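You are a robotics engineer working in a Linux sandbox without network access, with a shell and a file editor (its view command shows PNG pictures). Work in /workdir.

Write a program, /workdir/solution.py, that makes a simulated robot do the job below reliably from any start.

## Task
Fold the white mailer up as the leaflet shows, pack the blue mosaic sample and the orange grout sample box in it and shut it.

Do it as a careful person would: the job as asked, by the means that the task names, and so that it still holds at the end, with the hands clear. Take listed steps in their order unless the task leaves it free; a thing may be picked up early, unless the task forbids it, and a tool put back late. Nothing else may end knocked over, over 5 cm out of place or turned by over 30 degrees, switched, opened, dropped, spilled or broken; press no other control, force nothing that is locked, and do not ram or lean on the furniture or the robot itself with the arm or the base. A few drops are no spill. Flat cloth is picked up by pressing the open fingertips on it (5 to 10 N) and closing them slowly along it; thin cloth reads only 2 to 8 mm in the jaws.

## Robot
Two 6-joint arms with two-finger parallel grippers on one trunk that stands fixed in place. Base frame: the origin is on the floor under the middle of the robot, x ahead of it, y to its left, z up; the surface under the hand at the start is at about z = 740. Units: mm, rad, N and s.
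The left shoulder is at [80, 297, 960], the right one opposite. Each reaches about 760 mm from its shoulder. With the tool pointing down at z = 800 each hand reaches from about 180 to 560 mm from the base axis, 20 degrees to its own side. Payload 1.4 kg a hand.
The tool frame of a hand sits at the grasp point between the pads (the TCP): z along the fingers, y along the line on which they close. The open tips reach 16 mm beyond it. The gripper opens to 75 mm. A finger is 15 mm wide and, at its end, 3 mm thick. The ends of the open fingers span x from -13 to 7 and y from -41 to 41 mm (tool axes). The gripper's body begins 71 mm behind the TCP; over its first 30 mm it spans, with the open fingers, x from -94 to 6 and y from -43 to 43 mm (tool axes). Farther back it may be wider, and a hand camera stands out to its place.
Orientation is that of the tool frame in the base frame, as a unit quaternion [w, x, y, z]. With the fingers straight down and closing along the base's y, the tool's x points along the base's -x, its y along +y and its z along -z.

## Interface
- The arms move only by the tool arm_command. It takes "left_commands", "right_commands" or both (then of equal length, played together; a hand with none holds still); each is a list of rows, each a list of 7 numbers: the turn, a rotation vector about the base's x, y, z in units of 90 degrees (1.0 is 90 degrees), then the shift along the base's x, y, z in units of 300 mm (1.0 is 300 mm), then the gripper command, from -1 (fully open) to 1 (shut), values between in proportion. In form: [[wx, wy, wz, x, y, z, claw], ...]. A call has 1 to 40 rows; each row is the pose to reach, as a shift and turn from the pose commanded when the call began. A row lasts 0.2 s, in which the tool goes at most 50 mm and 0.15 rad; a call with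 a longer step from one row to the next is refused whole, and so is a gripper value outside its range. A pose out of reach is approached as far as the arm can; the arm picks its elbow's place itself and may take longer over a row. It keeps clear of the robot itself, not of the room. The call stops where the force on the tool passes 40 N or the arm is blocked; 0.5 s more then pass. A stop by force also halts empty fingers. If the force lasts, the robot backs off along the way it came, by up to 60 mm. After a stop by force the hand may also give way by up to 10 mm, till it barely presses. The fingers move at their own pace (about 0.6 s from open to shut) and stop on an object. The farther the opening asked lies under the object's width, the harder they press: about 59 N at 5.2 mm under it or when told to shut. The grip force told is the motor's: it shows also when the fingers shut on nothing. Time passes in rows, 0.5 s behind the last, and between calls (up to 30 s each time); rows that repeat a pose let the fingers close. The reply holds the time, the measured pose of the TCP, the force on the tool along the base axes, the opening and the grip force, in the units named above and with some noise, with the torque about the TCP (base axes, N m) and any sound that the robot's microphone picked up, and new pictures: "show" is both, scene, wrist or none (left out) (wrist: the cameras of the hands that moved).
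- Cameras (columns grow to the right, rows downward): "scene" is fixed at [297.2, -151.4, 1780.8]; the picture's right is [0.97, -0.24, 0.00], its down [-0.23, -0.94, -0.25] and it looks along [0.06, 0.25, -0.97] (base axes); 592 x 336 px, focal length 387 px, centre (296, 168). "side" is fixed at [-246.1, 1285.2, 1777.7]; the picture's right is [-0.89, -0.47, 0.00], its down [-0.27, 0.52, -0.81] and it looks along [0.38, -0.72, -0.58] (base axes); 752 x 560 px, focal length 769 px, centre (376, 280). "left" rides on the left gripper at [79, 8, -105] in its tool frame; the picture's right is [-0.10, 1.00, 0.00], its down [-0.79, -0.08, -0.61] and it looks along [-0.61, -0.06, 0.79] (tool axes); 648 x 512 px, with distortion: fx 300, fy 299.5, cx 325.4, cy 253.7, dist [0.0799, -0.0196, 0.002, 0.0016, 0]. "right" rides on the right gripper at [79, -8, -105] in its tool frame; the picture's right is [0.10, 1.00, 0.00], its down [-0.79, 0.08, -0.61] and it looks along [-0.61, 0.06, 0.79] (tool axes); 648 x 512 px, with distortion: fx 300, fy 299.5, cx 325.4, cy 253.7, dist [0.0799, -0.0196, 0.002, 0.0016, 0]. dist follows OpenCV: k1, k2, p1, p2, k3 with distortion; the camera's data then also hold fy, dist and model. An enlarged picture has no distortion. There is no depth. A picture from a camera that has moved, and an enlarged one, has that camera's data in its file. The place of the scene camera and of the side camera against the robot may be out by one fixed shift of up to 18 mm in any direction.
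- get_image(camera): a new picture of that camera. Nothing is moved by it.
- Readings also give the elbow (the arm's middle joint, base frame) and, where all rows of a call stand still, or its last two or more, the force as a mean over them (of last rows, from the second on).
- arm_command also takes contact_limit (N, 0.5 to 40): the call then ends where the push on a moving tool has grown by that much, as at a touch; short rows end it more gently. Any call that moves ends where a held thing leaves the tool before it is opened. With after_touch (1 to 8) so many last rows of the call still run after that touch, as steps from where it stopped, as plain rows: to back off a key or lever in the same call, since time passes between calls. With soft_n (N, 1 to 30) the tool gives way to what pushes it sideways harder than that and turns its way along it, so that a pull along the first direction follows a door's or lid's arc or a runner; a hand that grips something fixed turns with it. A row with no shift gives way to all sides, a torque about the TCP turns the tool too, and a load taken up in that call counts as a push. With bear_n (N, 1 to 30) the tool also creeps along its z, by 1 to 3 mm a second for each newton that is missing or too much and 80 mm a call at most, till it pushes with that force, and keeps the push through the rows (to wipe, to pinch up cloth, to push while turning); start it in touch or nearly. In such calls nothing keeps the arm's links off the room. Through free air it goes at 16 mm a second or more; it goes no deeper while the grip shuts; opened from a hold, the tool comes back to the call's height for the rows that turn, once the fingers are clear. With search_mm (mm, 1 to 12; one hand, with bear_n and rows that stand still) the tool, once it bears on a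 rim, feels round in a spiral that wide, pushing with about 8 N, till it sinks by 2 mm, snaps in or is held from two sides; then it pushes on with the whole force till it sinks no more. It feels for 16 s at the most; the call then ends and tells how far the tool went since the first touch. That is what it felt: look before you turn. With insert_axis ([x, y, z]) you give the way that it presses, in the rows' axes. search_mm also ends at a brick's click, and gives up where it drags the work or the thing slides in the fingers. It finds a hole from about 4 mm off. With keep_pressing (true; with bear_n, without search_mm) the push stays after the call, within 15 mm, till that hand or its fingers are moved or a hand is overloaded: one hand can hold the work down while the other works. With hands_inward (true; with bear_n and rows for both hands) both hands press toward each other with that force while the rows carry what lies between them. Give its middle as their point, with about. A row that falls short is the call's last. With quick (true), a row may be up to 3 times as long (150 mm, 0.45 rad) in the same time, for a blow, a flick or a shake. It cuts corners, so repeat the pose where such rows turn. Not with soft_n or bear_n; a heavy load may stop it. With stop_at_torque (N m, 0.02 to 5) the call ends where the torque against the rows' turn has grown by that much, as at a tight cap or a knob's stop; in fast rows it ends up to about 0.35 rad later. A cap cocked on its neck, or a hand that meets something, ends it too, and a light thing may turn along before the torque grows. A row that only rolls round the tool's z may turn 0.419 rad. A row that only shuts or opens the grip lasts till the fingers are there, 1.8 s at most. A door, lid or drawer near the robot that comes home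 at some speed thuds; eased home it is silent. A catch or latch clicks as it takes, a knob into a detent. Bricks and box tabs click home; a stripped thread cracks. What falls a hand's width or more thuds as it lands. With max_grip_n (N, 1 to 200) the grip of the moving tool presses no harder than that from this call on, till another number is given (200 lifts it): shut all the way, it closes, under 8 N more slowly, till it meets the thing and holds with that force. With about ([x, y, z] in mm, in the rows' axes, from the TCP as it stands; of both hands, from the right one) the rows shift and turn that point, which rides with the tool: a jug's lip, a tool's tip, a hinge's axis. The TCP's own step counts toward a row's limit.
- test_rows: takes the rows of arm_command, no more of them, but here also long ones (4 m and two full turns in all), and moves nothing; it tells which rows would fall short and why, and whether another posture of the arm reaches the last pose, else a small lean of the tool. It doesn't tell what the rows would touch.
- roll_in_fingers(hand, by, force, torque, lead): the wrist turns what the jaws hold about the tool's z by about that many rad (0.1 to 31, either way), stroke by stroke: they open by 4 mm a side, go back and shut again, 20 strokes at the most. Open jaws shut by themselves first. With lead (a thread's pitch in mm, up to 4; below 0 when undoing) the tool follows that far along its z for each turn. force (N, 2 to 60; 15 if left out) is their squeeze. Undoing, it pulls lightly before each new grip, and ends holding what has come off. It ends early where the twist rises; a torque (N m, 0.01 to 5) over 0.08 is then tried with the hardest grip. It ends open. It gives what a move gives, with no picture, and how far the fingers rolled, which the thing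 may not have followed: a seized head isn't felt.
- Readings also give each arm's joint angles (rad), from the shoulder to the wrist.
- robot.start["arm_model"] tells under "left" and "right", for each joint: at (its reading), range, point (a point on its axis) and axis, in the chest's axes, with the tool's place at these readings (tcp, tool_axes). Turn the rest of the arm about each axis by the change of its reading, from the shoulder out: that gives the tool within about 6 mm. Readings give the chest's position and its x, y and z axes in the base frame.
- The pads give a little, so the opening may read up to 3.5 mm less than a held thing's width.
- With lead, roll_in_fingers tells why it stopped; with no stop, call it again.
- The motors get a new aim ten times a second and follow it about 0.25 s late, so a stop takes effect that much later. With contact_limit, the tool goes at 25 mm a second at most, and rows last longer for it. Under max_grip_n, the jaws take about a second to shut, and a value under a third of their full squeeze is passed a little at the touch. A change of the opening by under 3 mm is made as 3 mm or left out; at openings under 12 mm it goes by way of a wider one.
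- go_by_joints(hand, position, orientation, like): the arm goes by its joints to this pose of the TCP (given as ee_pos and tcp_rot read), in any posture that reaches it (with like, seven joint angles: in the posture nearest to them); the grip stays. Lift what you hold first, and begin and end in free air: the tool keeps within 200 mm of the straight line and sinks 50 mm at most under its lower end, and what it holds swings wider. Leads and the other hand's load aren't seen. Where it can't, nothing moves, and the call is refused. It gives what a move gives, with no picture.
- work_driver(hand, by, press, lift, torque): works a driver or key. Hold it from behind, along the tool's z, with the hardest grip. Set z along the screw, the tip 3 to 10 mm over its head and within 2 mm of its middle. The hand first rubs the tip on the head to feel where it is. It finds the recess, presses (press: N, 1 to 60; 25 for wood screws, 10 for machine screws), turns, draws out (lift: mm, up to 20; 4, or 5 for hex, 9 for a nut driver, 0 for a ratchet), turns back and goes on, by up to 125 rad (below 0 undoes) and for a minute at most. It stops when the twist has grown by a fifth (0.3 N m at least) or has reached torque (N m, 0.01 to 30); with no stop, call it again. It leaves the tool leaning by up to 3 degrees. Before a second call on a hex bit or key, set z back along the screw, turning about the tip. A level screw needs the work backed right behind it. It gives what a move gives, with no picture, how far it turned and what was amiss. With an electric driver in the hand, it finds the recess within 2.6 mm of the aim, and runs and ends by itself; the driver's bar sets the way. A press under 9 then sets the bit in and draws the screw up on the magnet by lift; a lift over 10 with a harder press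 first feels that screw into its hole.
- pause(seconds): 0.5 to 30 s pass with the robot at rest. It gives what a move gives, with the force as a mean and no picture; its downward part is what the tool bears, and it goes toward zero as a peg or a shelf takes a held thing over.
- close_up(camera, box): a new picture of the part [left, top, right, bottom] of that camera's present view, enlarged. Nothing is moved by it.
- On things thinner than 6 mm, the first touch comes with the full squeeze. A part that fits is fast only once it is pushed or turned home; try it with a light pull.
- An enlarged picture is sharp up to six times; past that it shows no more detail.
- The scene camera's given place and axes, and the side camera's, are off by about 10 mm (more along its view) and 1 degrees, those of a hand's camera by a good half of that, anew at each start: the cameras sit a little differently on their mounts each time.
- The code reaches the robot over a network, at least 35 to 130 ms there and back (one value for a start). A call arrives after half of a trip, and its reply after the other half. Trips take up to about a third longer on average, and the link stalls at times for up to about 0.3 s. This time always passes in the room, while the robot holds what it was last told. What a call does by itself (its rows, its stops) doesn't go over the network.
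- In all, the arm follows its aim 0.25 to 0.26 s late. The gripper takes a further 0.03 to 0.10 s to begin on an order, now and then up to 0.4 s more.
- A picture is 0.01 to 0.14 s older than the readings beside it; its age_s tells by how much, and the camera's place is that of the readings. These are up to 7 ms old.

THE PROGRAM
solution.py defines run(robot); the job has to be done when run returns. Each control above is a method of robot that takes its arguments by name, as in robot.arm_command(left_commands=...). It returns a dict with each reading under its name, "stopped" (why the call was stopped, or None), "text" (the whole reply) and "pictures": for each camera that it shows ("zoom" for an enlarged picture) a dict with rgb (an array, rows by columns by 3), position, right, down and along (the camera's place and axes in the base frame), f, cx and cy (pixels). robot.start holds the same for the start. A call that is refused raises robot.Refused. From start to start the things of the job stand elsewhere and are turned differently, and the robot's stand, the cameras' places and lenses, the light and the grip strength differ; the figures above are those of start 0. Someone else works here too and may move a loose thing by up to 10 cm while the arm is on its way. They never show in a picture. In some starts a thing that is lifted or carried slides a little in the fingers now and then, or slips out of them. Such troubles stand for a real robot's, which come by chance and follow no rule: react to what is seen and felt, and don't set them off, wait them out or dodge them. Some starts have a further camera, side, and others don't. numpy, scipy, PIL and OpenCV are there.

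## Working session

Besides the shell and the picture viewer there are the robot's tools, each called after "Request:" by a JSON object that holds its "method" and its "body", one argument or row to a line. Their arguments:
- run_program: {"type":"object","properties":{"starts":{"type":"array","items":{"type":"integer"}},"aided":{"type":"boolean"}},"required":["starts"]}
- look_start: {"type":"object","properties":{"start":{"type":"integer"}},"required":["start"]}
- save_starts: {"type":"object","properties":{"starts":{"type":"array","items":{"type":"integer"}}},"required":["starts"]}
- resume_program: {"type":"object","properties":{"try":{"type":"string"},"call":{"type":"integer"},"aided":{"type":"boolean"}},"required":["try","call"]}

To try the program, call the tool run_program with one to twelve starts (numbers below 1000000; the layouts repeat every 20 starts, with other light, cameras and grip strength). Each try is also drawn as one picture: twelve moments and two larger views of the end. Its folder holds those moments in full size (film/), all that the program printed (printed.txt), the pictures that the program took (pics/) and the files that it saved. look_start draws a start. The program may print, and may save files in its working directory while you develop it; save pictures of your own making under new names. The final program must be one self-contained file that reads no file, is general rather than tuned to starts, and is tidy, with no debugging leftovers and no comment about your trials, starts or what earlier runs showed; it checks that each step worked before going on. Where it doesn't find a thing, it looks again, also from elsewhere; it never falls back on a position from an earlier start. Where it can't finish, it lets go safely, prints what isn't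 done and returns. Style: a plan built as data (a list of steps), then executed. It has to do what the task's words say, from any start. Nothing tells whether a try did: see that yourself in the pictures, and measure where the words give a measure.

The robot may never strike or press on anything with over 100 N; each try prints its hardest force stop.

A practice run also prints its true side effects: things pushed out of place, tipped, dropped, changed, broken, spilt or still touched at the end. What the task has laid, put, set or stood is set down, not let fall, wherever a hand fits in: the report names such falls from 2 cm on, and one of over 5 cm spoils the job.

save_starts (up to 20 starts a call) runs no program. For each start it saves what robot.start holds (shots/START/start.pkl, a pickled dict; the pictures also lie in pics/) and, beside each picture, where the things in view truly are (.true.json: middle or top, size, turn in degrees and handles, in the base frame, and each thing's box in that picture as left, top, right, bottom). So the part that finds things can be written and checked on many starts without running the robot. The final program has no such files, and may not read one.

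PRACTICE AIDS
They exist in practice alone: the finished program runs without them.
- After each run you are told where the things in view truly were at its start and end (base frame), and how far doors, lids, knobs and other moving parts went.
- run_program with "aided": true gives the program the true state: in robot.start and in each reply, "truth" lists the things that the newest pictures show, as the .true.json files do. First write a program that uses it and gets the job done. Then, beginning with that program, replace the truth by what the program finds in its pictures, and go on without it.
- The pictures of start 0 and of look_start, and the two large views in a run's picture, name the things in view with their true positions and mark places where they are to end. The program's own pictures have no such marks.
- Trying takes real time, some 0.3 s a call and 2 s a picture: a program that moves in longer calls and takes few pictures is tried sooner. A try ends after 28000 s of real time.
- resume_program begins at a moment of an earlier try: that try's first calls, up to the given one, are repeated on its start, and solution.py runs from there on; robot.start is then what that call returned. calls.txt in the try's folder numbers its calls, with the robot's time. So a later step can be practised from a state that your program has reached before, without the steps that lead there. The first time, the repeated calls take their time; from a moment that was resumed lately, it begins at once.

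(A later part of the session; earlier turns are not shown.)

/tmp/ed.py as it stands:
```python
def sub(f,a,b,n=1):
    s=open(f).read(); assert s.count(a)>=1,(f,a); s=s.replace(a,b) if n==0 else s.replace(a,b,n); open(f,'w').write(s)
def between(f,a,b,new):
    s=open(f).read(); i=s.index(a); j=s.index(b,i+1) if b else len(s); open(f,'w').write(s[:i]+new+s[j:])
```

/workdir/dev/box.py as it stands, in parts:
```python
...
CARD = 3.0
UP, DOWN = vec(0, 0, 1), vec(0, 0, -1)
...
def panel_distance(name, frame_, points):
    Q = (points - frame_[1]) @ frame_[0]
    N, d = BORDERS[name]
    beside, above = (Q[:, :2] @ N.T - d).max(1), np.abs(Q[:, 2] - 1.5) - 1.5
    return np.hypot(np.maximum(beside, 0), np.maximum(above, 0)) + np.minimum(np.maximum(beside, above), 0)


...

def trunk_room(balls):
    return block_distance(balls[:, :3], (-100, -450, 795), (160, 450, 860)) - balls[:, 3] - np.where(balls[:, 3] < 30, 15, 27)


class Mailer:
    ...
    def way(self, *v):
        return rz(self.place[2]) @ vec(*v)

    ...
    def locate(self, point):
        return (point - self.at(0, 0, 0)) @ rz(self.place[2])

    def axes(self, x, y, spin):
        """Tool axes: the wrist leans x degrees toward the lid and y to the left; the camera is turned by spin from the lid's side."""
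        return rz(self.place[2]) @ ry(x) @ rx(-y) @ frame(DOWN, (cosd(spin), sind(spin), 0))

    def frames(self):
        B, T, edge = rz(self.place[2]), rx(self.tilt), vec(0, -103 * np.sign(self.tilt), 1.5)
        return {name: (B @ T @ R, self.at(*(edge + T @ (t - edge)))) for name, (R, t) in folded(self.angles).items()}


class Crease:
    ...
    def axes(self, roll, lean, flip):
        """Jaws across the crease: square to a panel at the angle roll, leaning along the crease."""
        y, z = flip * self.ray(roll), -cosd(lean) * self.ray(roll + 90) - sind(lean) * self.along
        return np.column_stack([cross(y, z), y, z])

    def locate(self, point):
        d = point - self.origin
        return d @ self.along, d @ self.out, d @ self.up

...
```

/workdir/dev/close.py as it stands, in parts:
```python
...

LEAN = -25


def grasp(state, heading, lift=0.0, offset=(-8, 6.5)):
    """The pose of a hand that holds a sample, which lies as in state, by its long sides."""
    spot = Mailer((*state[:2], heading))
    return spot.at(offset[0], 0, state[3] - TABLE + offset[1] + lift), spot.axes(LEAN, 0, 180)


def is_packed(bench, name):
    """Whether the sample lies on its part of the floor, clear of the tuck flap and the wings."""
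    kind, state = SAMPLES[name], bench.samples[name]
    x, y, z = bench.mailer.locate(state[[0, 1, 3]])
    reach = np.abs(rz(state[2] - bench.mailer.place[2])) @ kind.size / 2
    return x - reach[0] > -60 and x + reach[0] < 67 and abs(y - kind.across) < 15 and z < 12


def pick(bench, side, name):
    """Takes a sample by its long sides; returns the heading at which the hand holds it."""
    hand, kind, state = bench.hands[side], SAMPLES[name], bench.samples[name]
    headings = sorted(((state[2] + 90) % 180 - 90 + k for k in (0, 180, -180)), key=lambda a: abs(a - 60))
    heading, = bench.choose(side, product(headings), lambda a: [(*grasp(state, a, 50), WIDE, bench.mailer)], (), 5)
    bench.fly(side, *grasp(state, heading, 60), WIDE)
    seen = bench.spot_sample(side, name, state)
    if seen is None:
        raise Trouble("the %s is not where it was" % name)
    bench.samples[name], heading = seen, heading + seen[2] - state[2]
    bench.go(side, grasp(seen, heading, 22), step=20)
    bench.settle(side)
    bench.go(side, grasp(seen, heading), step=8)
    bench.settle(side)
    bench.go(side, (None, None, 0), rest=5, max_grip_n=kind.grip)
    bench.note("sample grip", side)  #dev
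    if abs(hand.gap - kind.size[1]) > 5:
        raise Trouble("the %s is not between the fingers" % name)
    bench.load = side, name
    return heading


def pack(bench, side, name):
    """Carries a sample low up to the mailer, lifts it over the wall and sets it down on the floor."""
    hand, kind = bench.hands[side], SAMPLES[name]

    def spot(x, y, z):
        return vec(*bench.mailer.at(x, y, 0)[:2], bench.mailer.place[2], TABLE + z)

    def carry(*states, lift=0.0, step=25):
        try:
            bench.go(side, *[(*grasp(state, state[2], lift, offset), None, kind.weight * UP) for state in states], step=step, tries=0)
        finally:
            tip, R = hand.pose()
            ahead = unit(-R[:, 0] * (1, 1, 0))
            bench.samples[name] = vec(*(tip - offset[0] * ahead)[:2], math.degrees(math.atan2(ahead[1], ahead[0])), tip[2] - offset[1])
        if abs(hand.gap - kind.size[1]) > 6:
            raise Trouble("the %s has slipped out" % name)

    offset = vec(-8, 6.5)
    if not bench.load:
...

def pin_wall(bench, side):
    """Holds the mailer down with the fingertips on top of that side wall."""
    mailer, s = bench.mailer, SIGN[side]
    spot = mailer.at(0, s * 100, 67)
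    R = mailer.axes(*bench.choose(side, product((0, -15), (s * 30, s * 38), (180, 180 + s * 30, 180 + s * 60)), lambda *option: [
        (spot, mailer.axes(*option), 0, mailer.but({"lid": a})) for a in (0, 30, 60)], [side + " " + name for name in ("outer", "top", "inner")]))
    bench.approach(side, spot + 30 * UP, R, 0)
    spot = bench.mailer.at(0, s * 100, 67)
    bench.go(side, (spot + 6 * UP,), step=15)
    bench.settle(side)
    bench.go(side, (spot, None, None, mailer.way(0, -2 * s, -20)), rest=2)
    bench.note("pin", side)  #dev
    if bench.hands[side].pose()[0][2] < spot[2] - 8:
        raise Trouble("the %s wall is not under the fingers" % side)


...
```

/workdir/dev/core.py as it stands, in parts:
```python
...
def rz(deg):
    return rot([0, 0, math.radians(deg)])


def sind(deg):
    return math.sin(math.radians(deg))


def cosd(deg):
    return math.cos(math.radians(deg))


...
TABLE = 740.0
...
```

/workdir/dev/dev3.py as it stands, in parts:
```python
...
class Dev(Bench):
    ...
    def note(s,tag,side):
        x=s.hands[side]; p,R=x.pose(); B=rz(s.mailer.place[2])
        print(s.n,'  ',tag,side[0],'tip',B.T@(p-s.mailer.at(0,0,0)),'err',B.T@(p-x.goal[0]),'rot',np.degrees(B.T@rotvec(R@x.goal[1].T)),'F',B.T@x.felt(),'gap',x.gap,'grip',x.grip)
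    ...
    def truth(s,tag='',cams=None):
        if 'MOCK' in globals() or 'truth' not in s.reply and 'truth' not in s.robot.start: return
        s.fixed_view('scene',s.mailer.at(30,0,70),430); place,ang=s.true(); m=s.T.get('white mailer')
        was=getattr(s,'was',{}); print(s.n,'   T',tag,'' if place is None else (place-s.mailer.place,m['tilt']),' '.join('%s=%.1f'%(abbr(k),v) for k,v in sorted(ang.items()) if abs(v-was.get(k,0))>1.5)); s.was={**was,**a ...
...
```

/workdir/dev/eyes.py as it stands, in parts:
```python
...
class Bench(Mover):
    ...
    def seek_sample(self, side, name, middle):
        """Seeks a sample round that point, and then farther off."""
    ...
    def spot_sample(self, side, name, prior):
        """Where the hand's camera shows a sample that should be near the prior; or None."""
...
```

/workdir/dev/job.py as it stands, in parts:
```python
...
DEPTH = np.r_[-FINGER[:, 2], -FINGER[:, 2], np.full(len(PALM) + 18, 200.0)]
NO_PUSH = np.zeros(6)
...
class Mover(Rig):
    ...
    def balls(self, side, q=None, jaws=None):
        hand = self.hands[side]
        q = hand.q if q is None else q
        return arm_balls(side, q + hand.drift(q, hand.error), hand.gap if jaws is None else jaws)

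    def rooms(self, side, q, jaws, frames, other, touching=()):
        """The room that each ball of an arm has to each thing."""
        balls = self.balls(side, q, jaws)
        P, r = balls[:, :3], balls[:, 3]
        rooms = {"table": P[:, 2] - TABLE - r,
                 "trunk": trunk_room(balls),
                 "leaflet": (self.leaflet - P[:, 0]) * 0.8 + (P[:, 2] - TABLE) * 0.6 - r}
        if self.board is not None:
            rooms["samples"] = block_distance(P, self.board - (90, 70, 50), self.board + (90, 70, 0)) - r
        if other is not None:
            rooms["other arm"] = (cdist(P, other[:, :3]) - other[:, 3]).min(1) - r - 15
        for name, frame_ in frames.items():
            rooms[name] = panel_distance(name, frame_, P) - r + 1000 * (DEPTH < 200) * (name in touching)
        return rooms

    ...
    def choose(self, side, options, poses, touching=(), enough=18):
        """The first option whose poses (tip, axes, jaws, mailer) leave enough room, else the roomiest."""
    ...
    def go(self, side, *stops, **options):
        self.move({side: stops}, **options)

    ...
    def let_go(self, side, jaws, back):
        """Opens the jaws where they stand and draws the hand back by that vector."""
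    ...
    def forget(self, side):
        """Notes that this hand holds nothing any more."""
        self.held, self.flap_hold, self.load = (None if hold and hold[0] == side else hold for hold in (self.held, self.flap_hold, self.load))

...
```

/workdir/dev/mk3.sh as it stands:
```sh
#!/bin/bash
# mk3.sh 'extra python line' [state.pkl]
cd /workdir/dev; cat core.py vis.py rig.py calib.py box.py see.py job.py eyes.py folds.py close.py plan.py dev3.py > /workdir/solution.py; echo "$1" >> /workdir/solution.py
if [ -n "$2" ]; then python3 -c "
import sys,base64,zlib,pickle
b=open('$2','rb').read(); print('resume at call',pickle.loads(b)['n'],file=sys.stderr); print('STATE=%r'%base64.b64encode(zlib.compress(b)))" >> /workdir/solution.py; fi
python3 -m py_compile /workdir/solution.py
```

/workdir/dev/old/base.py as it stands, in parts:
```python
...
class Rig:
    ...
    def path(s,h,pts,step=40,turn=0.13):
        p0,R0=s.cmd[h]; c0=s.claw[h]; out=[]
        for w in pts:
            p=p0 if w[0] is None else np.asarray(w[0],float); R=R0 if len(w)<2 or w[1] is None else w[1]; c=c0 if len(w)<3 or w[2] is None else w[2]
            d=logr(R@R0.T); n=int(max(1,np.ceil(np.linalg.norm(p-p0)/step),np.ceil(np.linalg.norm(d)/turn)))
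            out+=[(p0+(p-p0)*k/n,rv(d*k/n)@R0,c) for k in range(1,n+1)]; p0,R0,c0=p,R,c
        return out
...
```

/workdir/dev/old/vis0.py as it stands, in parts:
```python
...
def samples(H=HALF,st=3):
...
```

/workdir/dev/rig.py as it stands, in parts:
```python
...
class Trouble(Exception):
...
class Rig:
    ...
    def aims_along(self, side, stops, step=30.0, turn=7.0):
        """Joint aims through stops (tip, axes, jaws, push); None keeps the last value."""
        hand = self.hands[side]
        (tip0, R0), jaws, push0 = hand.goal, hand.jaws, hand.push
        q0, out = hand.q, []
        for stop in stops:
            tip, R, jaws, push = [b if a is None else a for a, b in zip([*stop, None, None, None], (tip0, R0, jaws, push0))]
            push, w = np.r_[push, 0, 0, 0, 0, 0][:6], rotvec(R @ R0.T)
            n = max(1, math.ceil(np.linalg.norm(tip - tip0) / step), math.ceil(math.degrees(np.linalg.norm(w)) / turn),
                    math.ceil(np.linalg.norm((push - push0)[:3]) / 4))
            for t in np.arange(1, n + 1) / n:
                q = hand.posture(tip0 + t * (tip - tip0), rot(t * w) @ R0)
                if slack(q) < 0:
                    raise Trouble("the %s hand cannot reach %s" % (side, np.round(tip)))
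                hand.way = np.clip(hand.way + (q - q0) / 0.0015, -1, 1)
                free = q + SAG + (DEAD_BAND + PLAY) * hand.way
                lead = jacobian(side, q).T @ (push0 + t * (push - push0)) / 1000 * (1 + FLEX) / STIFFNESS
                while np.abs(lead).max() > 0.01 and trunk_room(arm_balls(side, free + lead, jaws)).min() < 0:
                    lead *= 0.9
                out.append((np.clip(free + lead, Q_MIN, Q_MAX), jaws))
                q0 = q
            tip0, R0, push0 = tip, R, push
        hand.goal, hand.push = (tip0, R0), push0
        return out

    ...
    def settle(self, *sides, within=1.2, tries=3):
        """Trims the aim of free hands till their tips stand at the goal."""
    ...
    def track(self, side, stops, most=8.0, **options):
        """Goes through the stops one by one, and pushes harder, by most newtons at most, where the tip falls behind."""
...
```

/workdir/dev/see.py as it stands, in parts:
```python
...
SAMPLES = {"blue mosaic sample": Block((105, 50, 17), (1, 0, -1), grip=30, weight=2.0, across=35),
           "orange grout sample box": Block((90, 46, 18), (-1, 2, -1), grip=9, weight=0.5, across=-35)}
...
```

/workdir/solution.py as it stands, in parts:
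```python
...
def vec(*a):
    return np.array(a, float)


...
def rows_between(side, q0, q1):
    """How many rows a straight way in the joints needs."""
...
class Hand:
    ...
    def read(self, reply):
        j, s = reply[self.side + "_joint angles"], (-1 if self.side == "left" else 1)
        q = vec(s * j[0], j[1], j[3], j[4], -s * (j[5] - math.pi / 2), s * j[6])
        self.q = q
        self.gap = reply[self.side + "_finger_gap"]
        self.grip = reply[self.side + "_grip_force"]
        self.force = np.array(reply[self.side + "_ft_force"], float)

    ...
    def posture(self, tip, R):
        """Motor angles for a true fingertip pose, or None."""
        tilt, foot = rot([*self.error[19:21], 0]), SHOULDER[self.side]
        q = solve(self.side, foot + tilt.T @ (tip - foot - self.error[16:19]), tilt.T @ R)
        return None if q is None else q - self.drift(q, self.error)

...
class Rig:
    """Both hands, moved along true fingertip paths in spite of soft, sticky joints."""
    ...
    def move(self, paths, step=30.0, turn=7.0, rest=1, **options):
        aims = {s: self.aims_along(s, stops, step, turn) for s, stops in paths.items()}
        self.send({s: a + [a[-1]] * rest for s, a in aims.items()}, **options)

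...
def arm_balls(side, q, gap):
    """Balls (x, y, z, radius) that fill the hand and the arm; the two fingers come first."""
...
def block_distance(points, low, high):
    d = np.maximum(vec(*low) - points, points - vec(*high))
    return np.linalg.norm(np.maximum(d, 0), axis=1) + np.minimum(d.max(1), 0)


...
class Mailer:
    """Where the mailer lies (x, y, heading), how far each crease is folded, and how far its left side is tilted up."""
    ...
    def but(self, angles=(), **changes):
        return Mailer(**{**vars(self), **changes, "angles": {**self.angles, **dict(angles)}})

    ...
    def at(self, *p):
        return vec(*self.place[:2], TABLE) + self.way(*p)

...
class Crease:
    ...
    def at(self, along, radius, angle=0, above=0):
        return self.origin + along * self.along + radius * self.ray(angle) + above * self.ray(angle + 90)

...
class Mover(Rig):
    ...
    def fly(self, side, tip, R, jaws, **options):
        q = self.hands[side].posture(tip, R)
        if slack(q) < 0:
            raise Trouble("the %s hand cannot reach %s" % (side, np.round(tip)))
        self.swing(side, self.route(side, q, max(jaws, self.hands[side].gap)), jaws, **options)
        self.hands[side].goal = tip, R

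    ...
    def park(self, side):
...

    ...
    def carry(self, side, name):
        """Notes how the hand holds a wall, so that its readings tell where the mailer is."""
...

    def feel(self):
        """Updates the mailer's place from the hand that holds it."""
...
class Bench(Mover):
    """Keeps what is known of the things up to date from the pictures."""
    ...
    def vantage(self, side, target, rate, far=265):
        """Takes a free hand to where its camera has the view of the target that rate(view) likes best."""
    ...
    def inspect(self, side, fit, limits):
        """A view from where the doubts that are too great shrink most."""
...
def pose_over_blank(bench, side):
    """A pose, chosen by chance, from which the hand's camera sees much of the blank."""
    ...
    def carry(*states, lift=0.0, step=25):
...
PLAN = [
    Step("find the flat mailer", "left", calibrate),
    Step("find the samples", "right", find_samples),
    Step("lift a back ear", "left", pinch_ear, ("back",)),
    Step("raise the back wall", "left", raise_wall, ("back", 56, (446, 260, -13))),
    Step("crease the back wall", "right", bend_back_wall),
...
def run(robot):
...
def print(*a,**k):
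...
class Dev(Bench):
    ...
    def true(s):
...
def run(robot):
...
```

```bash
cd /workdir/dev; cat > dry3.py <<'E'
# dry run of solution.py on an ideal robot. dry3.py [-v] [layout numbers]
import sys,os,importlib.util,numpy as np,time,pickle,json,glob,inspect
D='/tmp/dry%d'%os.getpid(); os.makedirs(D,exist_ok=True); os.chdir(D)
sp=importlib.util.spec_from_file_location('solution','/workdir/solution.py'); S=importlib.util.module_from_spec(sp); sp.loader.exec_module(S); S.MOCK=True
class Fake:
    start={}; Refused=KeyError
    def __getattr__(s,n): return lambda **k: {'text':'','stopped':None,'pictures':{}}
GAP={'raise_wall':55,'take_wall':2.5,'roll_side':9,'seat_side':9,'pick':48,'take_flap':2.5,'take_side':9,'hold_side':9,'bend_back_wall':2.5}
def send(g,aims,**o):
    g.n+=1; n=max(map(len,aims.values())); last={s:h.aim for s,h in g.hands.items()}; wp=wh=99; g.now=getattr(g,'now',0)+.6
    for k in range(n):
        nxt={s:(aims[s][min(k,len(aims[s])-1)][0] if s in aims else last[s]) for s in last}
        g.now+=.2*max(S.rows_between(s,last[s],nxt[s]) for s in aims)
        m=1+int(max(np.abs(nxt[s]-last[s]).max() for s in last)/0.08)
        for t in np.arange(1,m+1)/m:
            B={s:S.arm_balls(s,last[s]+t*(nxt[s]-last[s]),g.hands[s].gap) for s in last}; a,b=B.values()
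            wp=min(wp,min((S.block_distance(B[s][:,:3],(-100,-450,795),(160,450,860))-B[s][:,3]).min() for s in aims))
            wh=min(wh,(S.cdist(a[:,:3],b[:,:3])-a[:,None,3]-b[None,:,3]).min())
        last=nxt
    if wp<15 or wh<12: S.print('!! step',g.k,'platform %.0f hands %.0f'%(wp,wh))
    for s,a in aims.items():
        h=g.hands[s]; was=h.jaws; h.aim,h.jaws=a[-1]; h.q=h.posture(*h.goal); h.aim=h.q.copy(); who=[f.function for f in inspect.stack(0)]
        if h.jaws>0: h.gap=h.jaws; h.grip=12*('pinch_ear' in who and h.jaws<66)
        elif was>0 or 'roll_side' in who: h.gap=0 if 'fly' in who or 'pin_floor' in who or ('roll_side' in who and was<=0 and h.gap==0) else next((v for k,v in GAP.items() if k in who),0); h.grip=50
S.Dev.clicks=property(lambda s:2*s.n,lambda s,v:0)
def touch(g,side,way,far,*a,**k):
    h=g.hands[side]; g.move({side:[(h.goal[0]+way*min(far,6),None)]}); return True
def look(g,expect=(),moved=4,still=False):
    g.mailer=(g.feel() if g.held else g.mailer).but(expect)
    if g.held: g.carry(*g.held[:2])
def calibrate(g,_):
    T={t['name']:t for t in g.robot.start['truth']}; m=T['white mailer']; g.mailer=S.Mailer((*m['centre'][:2],m['yaw']+90)); g.leaflet=max(g.mailer.at(319,y,0)[0] for y in(-80,80)); g.corrections={'scene':0}
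    for s in S.SHOULDER: g.park(s)
    for s in S.SHOULDER: g.fly(s,*S.pose_over_blank(g,s),75); g.park(s)
def seek(g,side,name,middle):
    t={t['name']:t for t in g.robot.start['truth']}[name]; g.vantage(side,middle,lambda v:-np.linalg.norm((v.eye-middle)[:2]),340); g.samples[name]=S.vec(*t['centre'][:2],t['yaw'],752)
S.Rig.send=send; S.Rig.touch=touch; S.Bench.look=look; S.Bench.seek_sample=seek; S.Bench.spot_sample=lambda g,side,name,prior:prior.copy(); S.Bench.wrist_view=lambda g,s:None
S.PLAN[0]=S.PLAN[0]._replace(action=calibrate); S.Dev.save=lambda s:0; S.ATTEMPTS=1
if '-v' not in sys.argv: S.Dev.note=lambda *a:0
for n in [int(a) for a in sys.argv[1:] if a[0]!='-'] or [3]:
    if os.path.exists('out.txt'): os.remove('out.txt')
    F=Fake(); F.start=pickle.load(open(f'/workdir/shots/{n}/start.pkl','rb'))
    F.start['truth']=[t for f in glob.glob(f'/workdir/shots/{n}/pics/*.true.json') for t in json.load(open(f))['things']]
    t=time.time(); S.run(F); o=open('out.txt').read() if os.path.exists('out.txt') else ''
    if '-v' in sys.argv: print(o)
    else:
        ch=[];k=0
        for l in o.split('\n'):
            if l.startswith('STEP'): k=l.split()[1]
            elif l.startswith('   choose'):
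                c=l.split()
                if int(c[2])<8: ch.append(k+':'+c[2]+''.join(c[3:5])[2:9].strip("',("))
            elif l: ch.append('['+l+']')
        print(n,'%.0fs'%(time.time()-t),' '.join(dict.fromkeys(ch)))
E
python3 dry3.py 3
```

```text
3 9s 7:-0trunk [!! step 20 platform 15 hands 99] [END 36 t=624 cpu 10]
```

```bash
cd /workdir/dev; python3 - <<'E'
exec(open('/tmp/ed.py').read())
sub('box.py','''def trunk_room(balls):
''','''def trunk_room(balls, wrist=15):
''')
sub('box.py','np.where(balls[:, 3] < 30, 15, 27)','np.where(balls[:, 3] < 30, 15, wrist)')
sub('rig.py','trunk_room(arm_balls(side, free + lead, jaws)).min() < 0','trunk_room(arm_balls(side, free + lead, jaws), 27).min() < 0')
E
./mk3.sh ''; (python3 dry3.py 0 1 2 3 4 5 6 7 8 9 & python3 dry3.py 10 11 12 13 14 15 16 17 18 19; wait) | sort -n | sed 's/\[!! step 20 platform 15 hands 99\]//; s/ cpu [0-9]*//'
```

```text
0 10s  [END 36 t=621]
1 11s  [END 36 t=626]
2 11s  21:-5trunk [!! step 21 platform 2 hands 99] [!! step 21 platform -2 hands 99] [END 36 t=624]
3 11s  [END 36 t=624]
4 12s  [!! step 21 platform 14 hands 99] [END 36 t=624]
5 12s  [END 36 t=623]
6 11s  [END 36 t=621]
7 11s  [END 36 t=623]
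8 11s  [END 36 t=623]
9 11s  [END 36 t=624]
10 11s  [END 36 t=624]
11 11s  [END 36 t=622]
12 11s  [END 36 t=623]
13 11s  [END 36 t=624]
14 10s  [END 36 t=623]
15 11s  [END 36 t=625]
16 11s  [END 36 t=625]
17 7s  21:-3trunk [!! step 21 platform -20 hands 99] [!! step 21 platform -42 hands 99] [!! step 21 platform -28 hands 99] [pack the orange grout sample box: the right hand has no room to work (trunk)] [FAILED 22] [END 22 t=427]
18 11s  [END 36 t=627]
19 11s  [END 36 t=621]
```

```bash
cd /workdir/dev; python3 - <<'E'
import json,glob
for n in range(20):
    T={t['name']:t for f in glob.glob(f'/workdir/shots/{n}/pics/*.true.json') for t in json.load(open(f))['things']}
    print(n,*[(k[:4],T[k]['centre'][:2],T[k]['yaw']) for k in('blue mosaic sample','orange grout sample box')], [(k[:14],t['centre'],t.get('size')) for k,t in T.items() if not k.startswith(('white mailer','blue mos','orange gr')) and -420<t['centre'][1]<0 and t['centre'][0]<620] if n in(2,4,17) else '')
E
```

```text
0 ('blue', [332.0, -121.0], -90.0) ('oran', [422.0, -124.0], -95.0) 
1 ('blue', [261.0, -256.0], -86.0) ('oran', [351.0, -252.0], -91.0) 
2 ('blue', [230.0, -182.0], -85.0) ('oran', [319.0, -177.0], -90.0) [('sample board', [274.0, -180.0, 746.0], [140.0, 180.0, 12.0])]
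3 ('blue', [439.0, -185.0], -83.0) ('oran', [528.0, -176.0], -88.0) 
4 ('blue', [247.0, -142.0], -82.0) ('oran', [336.0, -133.0], -87.0) [('sample board', [291.0, -138.0, 746.0], [140.0, 180.0, 12.0])]
5 ('blue', [399.0, -114.0], -97.0) ('oran', [487.0, -128.0], -102.0) 
6 ('blue', [403.0, -182.0], -83.0) ('oran', [493.0, -174.0], -88.0) 
7 ('blue', [348.0, -136.0], -85.0) ('oran', [438.0, -131.0], -90.0) 
8 ('blue', [354.0, -271.0], -98.0) ('oran', [442.0, -286.0], -103.0) 
9 ('blue', [369.0, -217.0], -94.0) ('oran', [459.0, -226.0], -99.0) 
10 ('blue', [429.0, -174.0], -90.0) ('oran', [519.0, -177.0], -95.0) 
11 ('blue', [350.0, -187.0], -86.0) ('oran', [440.0, -184.0], -91.0) 
12 ('blue', [388.0, -138.0], -77.0) ('oran', [477.0, -121.0], -82.0) 
13 ('blue', [299.0, -178.0], -70.0) ('oran', [384.0, -149.0], -75.0) 
14 ('blue', [355.0, -173.0], -93.0) ('oran', [445.0, -180.0], -98.0) 
15 ('blue', [464.0, -223.0], 78.0) ('oran', [376.0, -202.0], 73.0) 
16 ('blue', [381.0, -189.0], -85.0) ('oran', [471.0, -185.0], -90.0) 
17 ('blue', [244.0, -138.0], 162.0) ('oran', [213.0, -222.0], 157.0) [('sample board', [228.0, -180.0, 746.0], [140.0, 180.0, 12.0])]
18 ('blue', [268.0, -221.0], -90.0) ('oran', [358.0, -224.0], -95.0) 
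19 ('blue', [400.0, -155.0], 89.0) ('oran', [310.0, -150.0], 84.0) 
```

View /workdir/shots/17/pics/000_scene.png

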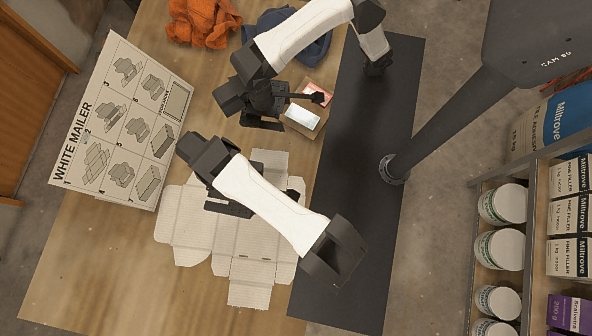

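```bash
cd /workdir/dev; python3 - <<'E'
exec(open('/tmp/ed.py').read())
f='job.py'
sub(f,'''        for name, frame_ in frames.items():
            rooms[name] = panel_distance(name, frame_, P) - r + 1000 * (DEPTH < 200) * (name in touching)
        return rooms''','''        rooms.update({name: panel_distance(name, frame_, P) - r for name, frame_ in frames.items()})
        return {name: room + 1000 * (DEPTH < 200) if name in touching else room for name, room in rooms.items()}''')
f='close.py'
between(f,'LEAN = -25','def is_packed','''LEAN = -25


class Grasp:
    """How a hand holds a sample by its long sides: how far its tips lie ahead of the middle and over the foot, and its lean."""

    def __init__(self, lean):
        self.ahead, self.over, self.lean = -8.0, 6.5, lean

    def pose(self, state, lift=0.0, pitch=0.0, roll=0.0):
        """The hand's pose for a sample that lies as in state, lifted and with its far end pitched up."""
        spot = Mailer(state[:3])
        return spot.at(self.ahead, 0, state[3] - TABLE + self.over + lift), spot.axes(self.lean - pitch, roll, 180)

    def state(self, tip, R):
        heading = math.degrees(math.atan2(-R[0, 1], R[1, 1]))
        return vec(*(tip - rz(heading) @ vec(self.ahead, 0, 0))[:2], heading, tip[2] - self.over)


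''')
between(f,'def pick','def pin_wall','''def pick(bench, side, name):
    """Takes a sample, if there is room with the lean that the hand needs later under the lid."""
    hand, kind, state = bench.hands[side], SAMPLES[name], bench.samples[name]
    jaws = kind.size[1] + 17
    turns = sorted((0, 180, -180), key=lambda turn: abs(state[2] + turn - 60))
    lean, roll, turn = bench.choose(side, product((LEAN, -10, 5), (0, 8, -8), turns), lambda lean, roll, turn: [
        (*Grasp(lean).pose(state + (0, 0, turn, 0), lift, 0, roll), jaws, bench.mailer) for lift in (0, 30, 60)], ("samples", "floor"), 6)
    grasp = Grasp(lean)
    bench.fly(side, *grasp.pose(state + (0, 0, turn, 0), 60, 0, roll), jaws)
    seen = bench.spot_sample(side, name, state)
    if seen is None:
        raise Trouble("the %s is not where it was" % name)
    state = bench.samples[name] = seen + (0, 0, turn, 0)
    for lift, step in ((22, 20), (0, 8)):
        bench.go(side, grasp.pose(state, lift, 0, roll), step=step)
        bench.settle(side)
    bench.go(side, (None, None, 0), rest=5, max_grip_n=kind.grip)
    bench.note("sample grip", side)  #dev
    if abs(hand.gap - kind.size[1]) > 5:
        raise Trouble("the %s is not between the fingers" % name)
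    bench.load = side, grasp
    bring(bench, side, name, grasp.pose(state, 25, 0, roll))


def bring(bench, side, name, *poses, step=25):
    """Carries the sample through these poses of the hand."""
    hand, kind = bench.hands[side], SAMPLES[name]
    try:
        bench.go(side, *[(*pose, None, kind.weight * UP) for pose in poses], step=step, tries=0)
    finally:
        bench.samples[name] = bench.load[1].state(*hand.pose())
    if abs(hand.gap - kind.size[1]) > 6:
        raise Trouble("the %s has slipped out" % name)


def pack(bench, side, name):
    """Carries a sample low up to the mailer, lifts it over the wall and sets it down on the floor."""
    kind = SAMPLES[name]

    def spot(x, y, z):
        return vec(*bench.mailer.at(x, y, 0)[:2], bench.mailer.place[2], TABLE + z)

    if not bench.load:
        if bench.attempt:
            bench.seek_sample(side, name, vec(*bench.samples[name][:2], TABLE + 8))
        if is_packed(bench, name):
            return
        pick(bench, side, name)
    grasp, (x, y, heading, height) = bench.load[1], bench.samples[name]
    pitch, lever = grasp.lean - LEAN, kind.size[0] / 2 + grasp.ahead
    clear = 78 + lever * sind(pitch)
    if bench.mailer.locate(vec(x, y, 0))[1] < -150:
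        bring(bench, side, name, grasp.pose(spot(0, -195, height - TABLE + 5)), grasp.pose(spot(-10, -170, clear), 0, pitch))
    else:
        bring(bench, side, name, grasp.pose(vec(x, y, heading, TABLE + clear), 0, pitch))
    bench.look(still=True)
    bring(bench, side, name, *[grasp.pose(spot(x, kind.across, clear), 0, pitch) for x in (-15, 4)])
    seen = None if pitch else bench.spot_sample(side, name, bench.samples[name])
    if seen is not None:
        slid = bench.samples[name] - seen
        grasp.ahead += slid[:2] @ bench.mailer.way(1, 0, 0)[:2]
        grasp.over += np.clip(slid[3], 0, 8) * (slid[3] > 3)
    bench.note("over the box %s" % vars(grasp), side); bench.truth("over", ["scene"])  #dev

    def resting(angle, lift=0.0):
        """The near end on the floor, the far end still pitched up by that angle."""
        x = 4 - lever + lever * cosd(angle) - grasp.over * sind(angle)
        return grasp.pose(spot(x, kind.across, CARD + lever * sind(angle)), lift, pitch)

    for lift in (72, 10):
        bring(bench, side, name, resting(pitch, lift), step=15)
        bench.settle(side)
    bench.go(side, (*resting(pitch, -0.5), None, NO_PUSH), step=4, rest=2)
    bench.track(side, [(*resting(a), None, 0.12 * kind.grip * DOWN) for a in np.arange(pitch - 5, -1, -5)], 0.25 * kind.grip, rest=1)
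    bench.note("set down", side)  #dev
    bench.let_go(side, kind.size[1] + 12, bench.mailer.way(-12, 0, 85))
    bench.forget(side)
    bench.samples[name] = spot(4, kind.across, CARD)
    seen = bench.spot_sample(side, name, bench.samples[name])
    bench.look()
    if seen is not None:
        bench.samples[name] = seen
    if seen is None or not is_packed(bench, name):
        raise Trouble("the %s does not lie in its place" % name)


''')
sub(f,'''    turns = sorted((0, 180, -180), key=lambda turn: abs(state[2] + turn - 60))
    lean, roll, turn = bench.choose(side, product((LEAN, -10, 5), (0, 8, -8), turns)''','''    ways = sorted((0, 180, -180), key=lambda turn: abs(state[2] + turn - 60))
    lean, roll, turn = bench.choose(side, product((LEAN, -10, 5), (0, 8, -8), ways)''')
E
./mk3.sh ''; (python3 dry3.py 0 2 3 5 8 & python3 dry3.py 17 4 13 15 1; wait) | sort -n | sed 's/\[!! step 20 platform 15 hands 99\]//; s/ cpu [0-9]*//'; python3 dry3.py -v 17 2 | grep -A8 "STEP 2[12]" | grep "choose\|set down"
```

```text
0 11s  [END 36 t=622]
1 11s  [END 36 t=627]
2 11s  21:5trunk [END 36 t=631]
3 11s  [END 36 t=625]
4 13s  21:7trunk [END 36 t=625]
5 11s  [END 36 t=624]
8 11s  [END 36 t=624]
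13 11s  [END 36 t=625]
15 11s  [END 36 t=626]
17 11s  21:3trunk [!! step 21 platform 13 hands 99] 22:2trunk [END 36 t=635]
   choose right 3 ('trunk', (5, 8, 180))
231    set down r tip [-4.1 34.9  9.5] err [-0.1 -0.1 -0. ] rot [-0.  0. -0.] F [-0.   0.  -0.3] gap 48 grip 50
   choose right 2 ('trunk', (5, 0, -180))
249    set down r tip [ -4.1 -35.1   9.5] err [-0.1 -0.1 -0. ] rot [-0.  0. -0.] F [ 0.   0.  -0.4] gap 48 grip 50
   choose right 5 ('trunk', (5, 8, 0))
231    set down r tip [-4.1 34.9  9.5] err [-0.1 -0.1 -0. ] rot [-0.  0. -0.] F [-0.   0.  -0.3] gap 48 grip 50
   choose right 60 ('samples', (-25, 0, 180))
243    set down r tip [ -4.1 -35.1   9. ] err [-0.1 -0.1 -0. ] rot [-0.  0. -0.] F [ 0.   0.  -0.4] gap 48 grip 50
```

Request:
{"method": "run_program", "body": {
  "starts": [3,4,19],
  "aided": true
}}

```text
start 3: the program ran to its end; ended at 886 s after 612 calls; force stops 0; side effects: none; picture: runs/075_start3/film.png
truly, at the start (base frame, mm): white mailer middle [397.0, 145.0, 741.0], turned -91.0 degrees; blue mosaic sample middle [439.0, -185.0, 760.0], turned -83.0 degrees; white mailer inside top [401.0, 145.0, 743.0], turned -91.0 degrees; orange grout sample box middle [528.0, -176.0, 761.0], turned -88.0 degrees; white mailer front wall middle [302.0, 147.0, 741.0], turned to 0.0 degrees (shut 90.0, open 0.0); white mailer left front ear middle [305.0, 275.0, 741.0], turned to -0.0 degrees (shut 90.0, open 0.0); white mailer left outer wall middle [400.0, 280.0, 741.0], turned to 0.0 degrees (shut 90.0, open 0.0); white mailer left wall top middle [400.0, 314.0, 741.0], turned to 0.0 degrees (shut 90.0, open 0.0); white mailer back wall middle [493.0, 143.0, 741.0], turned to -0.0 degrees (shut 90.0,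 open 0.0); white mailer left back ear middle [494.0, 271.0, 741.0], turned to 0.0 degrees (shut 90.0, open 0.0); white mailer right front ear middle [300.0, 18.0, 741.0], turned to -0.0 degrees (shut 90.0, open 0.0); white mailer left inner wall middle [401.0, 349.0, 741.0], turned to 0.0 degrees (shut 90.0, open 0.0); white mailer right outer wall middle [394.0, 10.0, 741.0], turned to 0.0 degrees (shut 90.0, open 0.0); blue work shorts middle [514.0, -368.0, 772.0], its own corners (two of the hem, then the upper outer ends) [[554.0, -320.0, 741.0], [444.0, -340.0, 741.0], [427.0, -317.0, 766.0], [557.0, -277.0, 745.0]], the middle of its top edge [429.0, -360.0, 785.0], 20% lying open; white mailer right wall top middle [393.0, -25.0, 741.0], turned to 0.0 degrees (shut 90.0, open 0.0); white mailer right back ear middle [489.0, 14.0, 741.0], turned to 0.0 degrees (shut 90.0, open 0.0)
truly, at the end (base frame, mm): white mailer middle [378.0, 95.0, 741.0], turned -87.0 degrees; blue mosaic sample middle [368.0, 135.0, 751.0], turned -177.0 degrees; white mailer inside top [382.0, 95.0, 743.0], turned -87.0 degrees; orange grout sample box middle [380.0, 64.0, 752.0], turned -177.0 degrees
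truly, parts that move: white mailer front wall turns from 90 (shut) to 0 (open) degrees: 0 at the start, -0.1 to 89.5 on the way, 89.5 at the end; white mailer left front ear turns from 90 (shut) to 0 (open) degrees: -0 at the start, -0 to 156.1 on the way, 89.7 at the end; white mailer left outer wall turns from 90 (shut) to 0 (open) degrees: 0 at the start, -2.1 to 90.5 on the way, 89.6 at the end; white mailer left wall top turns from 90 (shut) to 0 (open) degrees: 0 at the start, 0 to 98.4 on the way, 91.1 at the end; white mailer back wall turns from 90 (shut) to 0 (open) degrees: -0 at the start, -0 to 149.4 on the way, 91.2 at the end; white mailer left back ear turns from 90 (shut) to 0 (open) degrees: 0 at the start, -32.3 to 148.5 on the way, 89.6 at the end; white mailer right front ear turns from 90 (shut) to 0 (open) degrees: -0 at the start, -0 to 155.8 on the way, 89.6 at the end; white mailer left inner wall turns from 90 (shut) to 0 (open) degrees: 0 at the start, 0 to 111.4 on the way, 88.3 at the end

start 4: the program ran to its end; ended at 536 s after 414 calls; force stops 2, the hardest at 45 N; side effects: none; picture: runs/075_start4/film.png
truly, at the start (base frame, mm): white mailer middle [266.0, 249.0, 741.0], turned -121.0 degrees; blue mosaic sample middle [247.0, -142.0, 760.0], turned -82.0 degrees; white mailer inside top [270.0, 247.0, 743.0], turned -121.0 degrees; orange grout sample box middle [336.0, -133.0, 761.0], turned -87.0 degrees; white mailer right back ear middle [279.0, 90.0, 741.0], turned to 0.0 degrees (shut 90.0, open 0.0); white mailer right lid wing middle [369.0, 51.0, 741.0], turned to 0.0 degrees (shut 90.0, open 0.0); sample board middle [291.0, -138.0, 746.0], turned -84.0 degrees; white mailer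 right inner wall middle [160.0, 75.0, 741.0], turned to 0.0 degrees (shut 90.0, open 0.0); white mailer right wall top middle [177.0, 104.0, 741.0], turned to 0.0 degrees (shut 90.0, open 0.0); white mailer right outer wall middle [196.0, 134.0, 741.0], turned to 0.0 degrees (shut 90.0, open 0.0); white mailer back wall middle [348.0, 199.0, 741.0], turned to -0.0 degrees (shut 90.0, open 0.0); white mailer left back ear middle [414.0, 309.0, 741.0], turned to 0.0 degrees (shut 90.0, open 0.0); white mailer left outer wall middle [337.0, 364.0, 741.0], turned to 0.0 degrees (shut 90.0, open 0.0); white mailer lid middle [428.0, 150.0, 741.0], turned to 0.0 degrees (shut 90.0, open 0.0); white mailer front wall middle [185.0, 298.0, 741.0], turned to 0.0 degrees (shut 90.0, open 0.0); white mailer left wall top middle [355.0, 394.0, 741.0], turned to 0.0 degrees (shut 90.0, open 0.0)
truly, at the end (base frame, mm): white mailer middle [450.0, 239.0, 742.0], turned -96.0 degrees; blue mosaic sample middle [247.0, -142.0, 760.0], turned -82.0 degrees; white mailer inside top [454.0, 239.0, 743.0], turned -96.0 degrees; orange grout sample box middle [336.0, -133.0, 761.0], turned -87.0 degrees; white mailer left front ear middle [400.0, 344.0, 783.0], turned to 91.6 degrees (shut 90.0, open 0.0); white mailer left wall top middle [467.0, 400.0, 767.0], turned to 79.1 degrees (shut 90.0, open 0.0); white mailer left inner wall middle [464.0, 370.0, 761.0], turned to 98.2 degrees (shut 90.0, open 0.0); blue work shorts middle [364.0, -318.0, 772.0], its own corners (two of the hem, then the upper outer ends) [[404.0, -270.0, 741.0], [294.0, -290.0, 741.0], [277.0, -267.0, 766.0], [407.0, -227.0, 745.0]], the middle of its top edge [279.0, -310.0, 785.0], 20% lying open;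 white mailer left outer wall middle [464.0, 371.0, 752.0], turned to 20.2 degrees (shut 90.0, open 0.0); white mailer front wall middle [367.0, 248.0, 766.0], turned to 50.6 degrees (shut 90.0, open 0.0); white mailer left lid wing middle [568.0, 342.0, 861.0], turned to 0.1 degrees (shut 90.0, open 0.0)
truly, parts that move: white mailer right back ear turns from 90 (shut) to 0 (open) degrees: 0 at the start, -22.9 to 0 on the way, -6.4 at the end; white mailer right lid wing turns from 90 (shut) to 0 (open) degrees: 0 at the start, -1.4 to 2.6 on the way, 1.2 at the end; white mailer right inner wall turns from 90 (shut) to 0 (open) degrees: 0 at the start, 0 to 2.3 on the way, 1.1 at the end; white mailer right wall top turns from 90 (shut) to 0 (open) degrees: 0 at the start, 0 to 7 on the way, 1 at the end; white mailer right outer wall turns from 90 (shut) to 0 (open) degrees: 0 at the start, 0 to 2.3 on the way, -0 at the end; white mailer back wall turns from 90 (shut) to 0 (open) degrees: -0 at the start, -0.1 to 146 on the way, 70.2 at the end; white mailer left back ear turns from 90 (shut) to 0 (open) degrees: 0 at the start, -23.4 to 153.9 on the way, 92.7 at the end; white mailer left outer wall turns from 90 (shut) to 0 (open) degrees: 0 at the start, -1.1 to 90.6 on the way, 20.2 at the end

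start 19: the program ran to its end; ended at 614 s after 445 calls; force stops 0; side effects: mosaic sample is still touched; picture: runs/075_start19/film.png
truly, at the start (base frame, mm): white mailer middle [346.0, 182.0, 741.0], turned -97.0 degrees; blue mosaic sample middle [400.0, -155.0, 760.0], turned 89.0 degrees; white mailer inside top [350.0, 181.0, 743.0], turned -97.0 degrees; orange grout sample box middle [310.0, -150.0, 761.0], turned 84.0 degrees; white mailer front wall middle [252.0, 193.0, 741.0], turned to 0.0 degrees (shut 90.0, open 0.0); white mailer left outer wall middle [363.0, 316.0, 741.0], turned to 0.0 degrees (shut 90.0, open 0.0); white mailer left front ear middle [268.0, 321.0, 741.0], turned to -0.0 degrees (shut 90.0, open 0.0); white mailer left wall top middle [367.0, 350.0, 741.0], turned to 0.0 degrees (shut 90.0, open 0.0); white mailer back wall middle [441.0, 170.0, 741.0], turned to -0.0 degrees (shut 90.0, open 0.0); white mailer left back ear middle [455.0, 298.0, 741.0], turned to 0.0 degrees (shut 90.0, open 0.0); blue work shorts middle [464.0, -368.0, 772.0], its own corners (two of the hem, then the upper outer ends) [[504.0, -320.0, 741.0], [394.0, -340.0, 741.0], [377.0, -317.0, 766.0], [507.0, -277.0, 745.0]], the middle of its top edge [379.0, -360.0, 785.0], 20% lying open; white mailer left inner wall middle [371.0, 384.0, 741.0], turned to 0.0 degrees (shut 90.0, open 0.0); white mailer right outer wall middle [329.0, 48.0, 741.0], turned to 0.0 degrees (shut 90.0, open 0.0); white mailer right front ear middle [237.0, 66.0, 741.0], turned to -0.0 degrees (shut 90.0, open 0.0); white mailer right back ear middle [424.0, 42.0, 741.0], turned to 0.0 degrees (shut 90.0, open 0.0); white mailer right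 wall top middle [325.0, 13.0, 741.0], turned to 0.0 degrees (shut 90.0, open 0.0)
truly, at the end (base frame, mm): white mailer middle [374.0, 90.0, 741.0], turned -76.0 degrees; blue mosaic sample middle [402.0, -78.0, 831.0], turned 13.0 degrees; white mailer inside top [378.0, 91.0, 743.0], turned -76.0 degrees; orange grout sample box middle [310.0, -150.0, 761.0], turned 84.0 degrees; white mailer right wall top middle [398.0, -8.0, 804.0], turned to 90.5 degrees (shut 90.0, open 0.0); white mailer right outer wall middle [398.0, -11.0, 773.0], turned to 89.6 degrees (shut 90.0, open 0.0); white mailer right front ear middle [363.0, -16.0, 772.0], turned to 89.6 degrees (shut 90.0, open 0.0); white mailer right inner wall middle [397.0, -4.0, 773.0], turned to 88.8 degrees (shut 90.0, open 0.0); white mailer right lid wing middle [465.0, -7.0, 868.0], turned to 1.3 degrees (shut 90.0, open 0.0); white mailer right back ear middle [432.0, 1.0, 772.0], turned to 89.6 degrees (shut 90.0, open 0.0); sample board middle [355.0, -152.0, 746.0], turned 87.0 degrees; white mailer front wall middle [311.0, 75.0, 773.0], turned to 89.1 degrees (shut 90.0, open 0.0); white mailer lid middle [438.0, 105.0, 867.0], turned to 0.1 degrees (shut 90.0, open 0.0); white mailer back wall middle [437.0, 105.0, 773.0], turned to 89.2 degrees (shut 90.0, open 0.0); white mailer tuck flap middle [439.0, 105.0, 957.0], turned to -0.0 degrees (shut 90.0, open 0.0); white mailer left wall top middle [351.0, 187.0, 805.0], turned to 88.9 degrees (shut 90.0, open 0.0)
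truly, parts that move: white mailer front wall turns from 90 (shut) to 0 (open) degrees: 0 at the start, 0 to 89.3 on the way, 89.1 at the end; white mailer left outer wall turns from 90 (shut) to 0 (open) degrees: 0 at the start, -2.3 to 90.5 on the way, 89.6 at the end; white mailer left front ear turns from 90 (shut) to 0 (open) degrees: -0 at the start, -0 to 156 on the way, 89.6 at the end; white mailer left wall top turns from 90 (shut) to 0 (open) degrees: 0 at the start, 0 to 92.2 on the way, 88.9 at the end; white mailer back wall turns from 90 (shut) to 0 (open) degrees: -0 at the start, -0 to 145.9 on the way, 89.2 at the end; white mailer left back ear turns from 90 (shut) to 0 (open) degrees: 0 at the start, -23 to 160.9 on the way, 89.6 at the end; white mailer left inner wall turns from 90 (shut) to 0 (open) degrees: 0 at the start, 0 to 109.9 on the way, 90.5 at the end; white mailer right outer wall turns from 90 (shut) to 0 (open) degrees: 0 at the start, 0 to 90.4 on the way, 89.6 at the end
```

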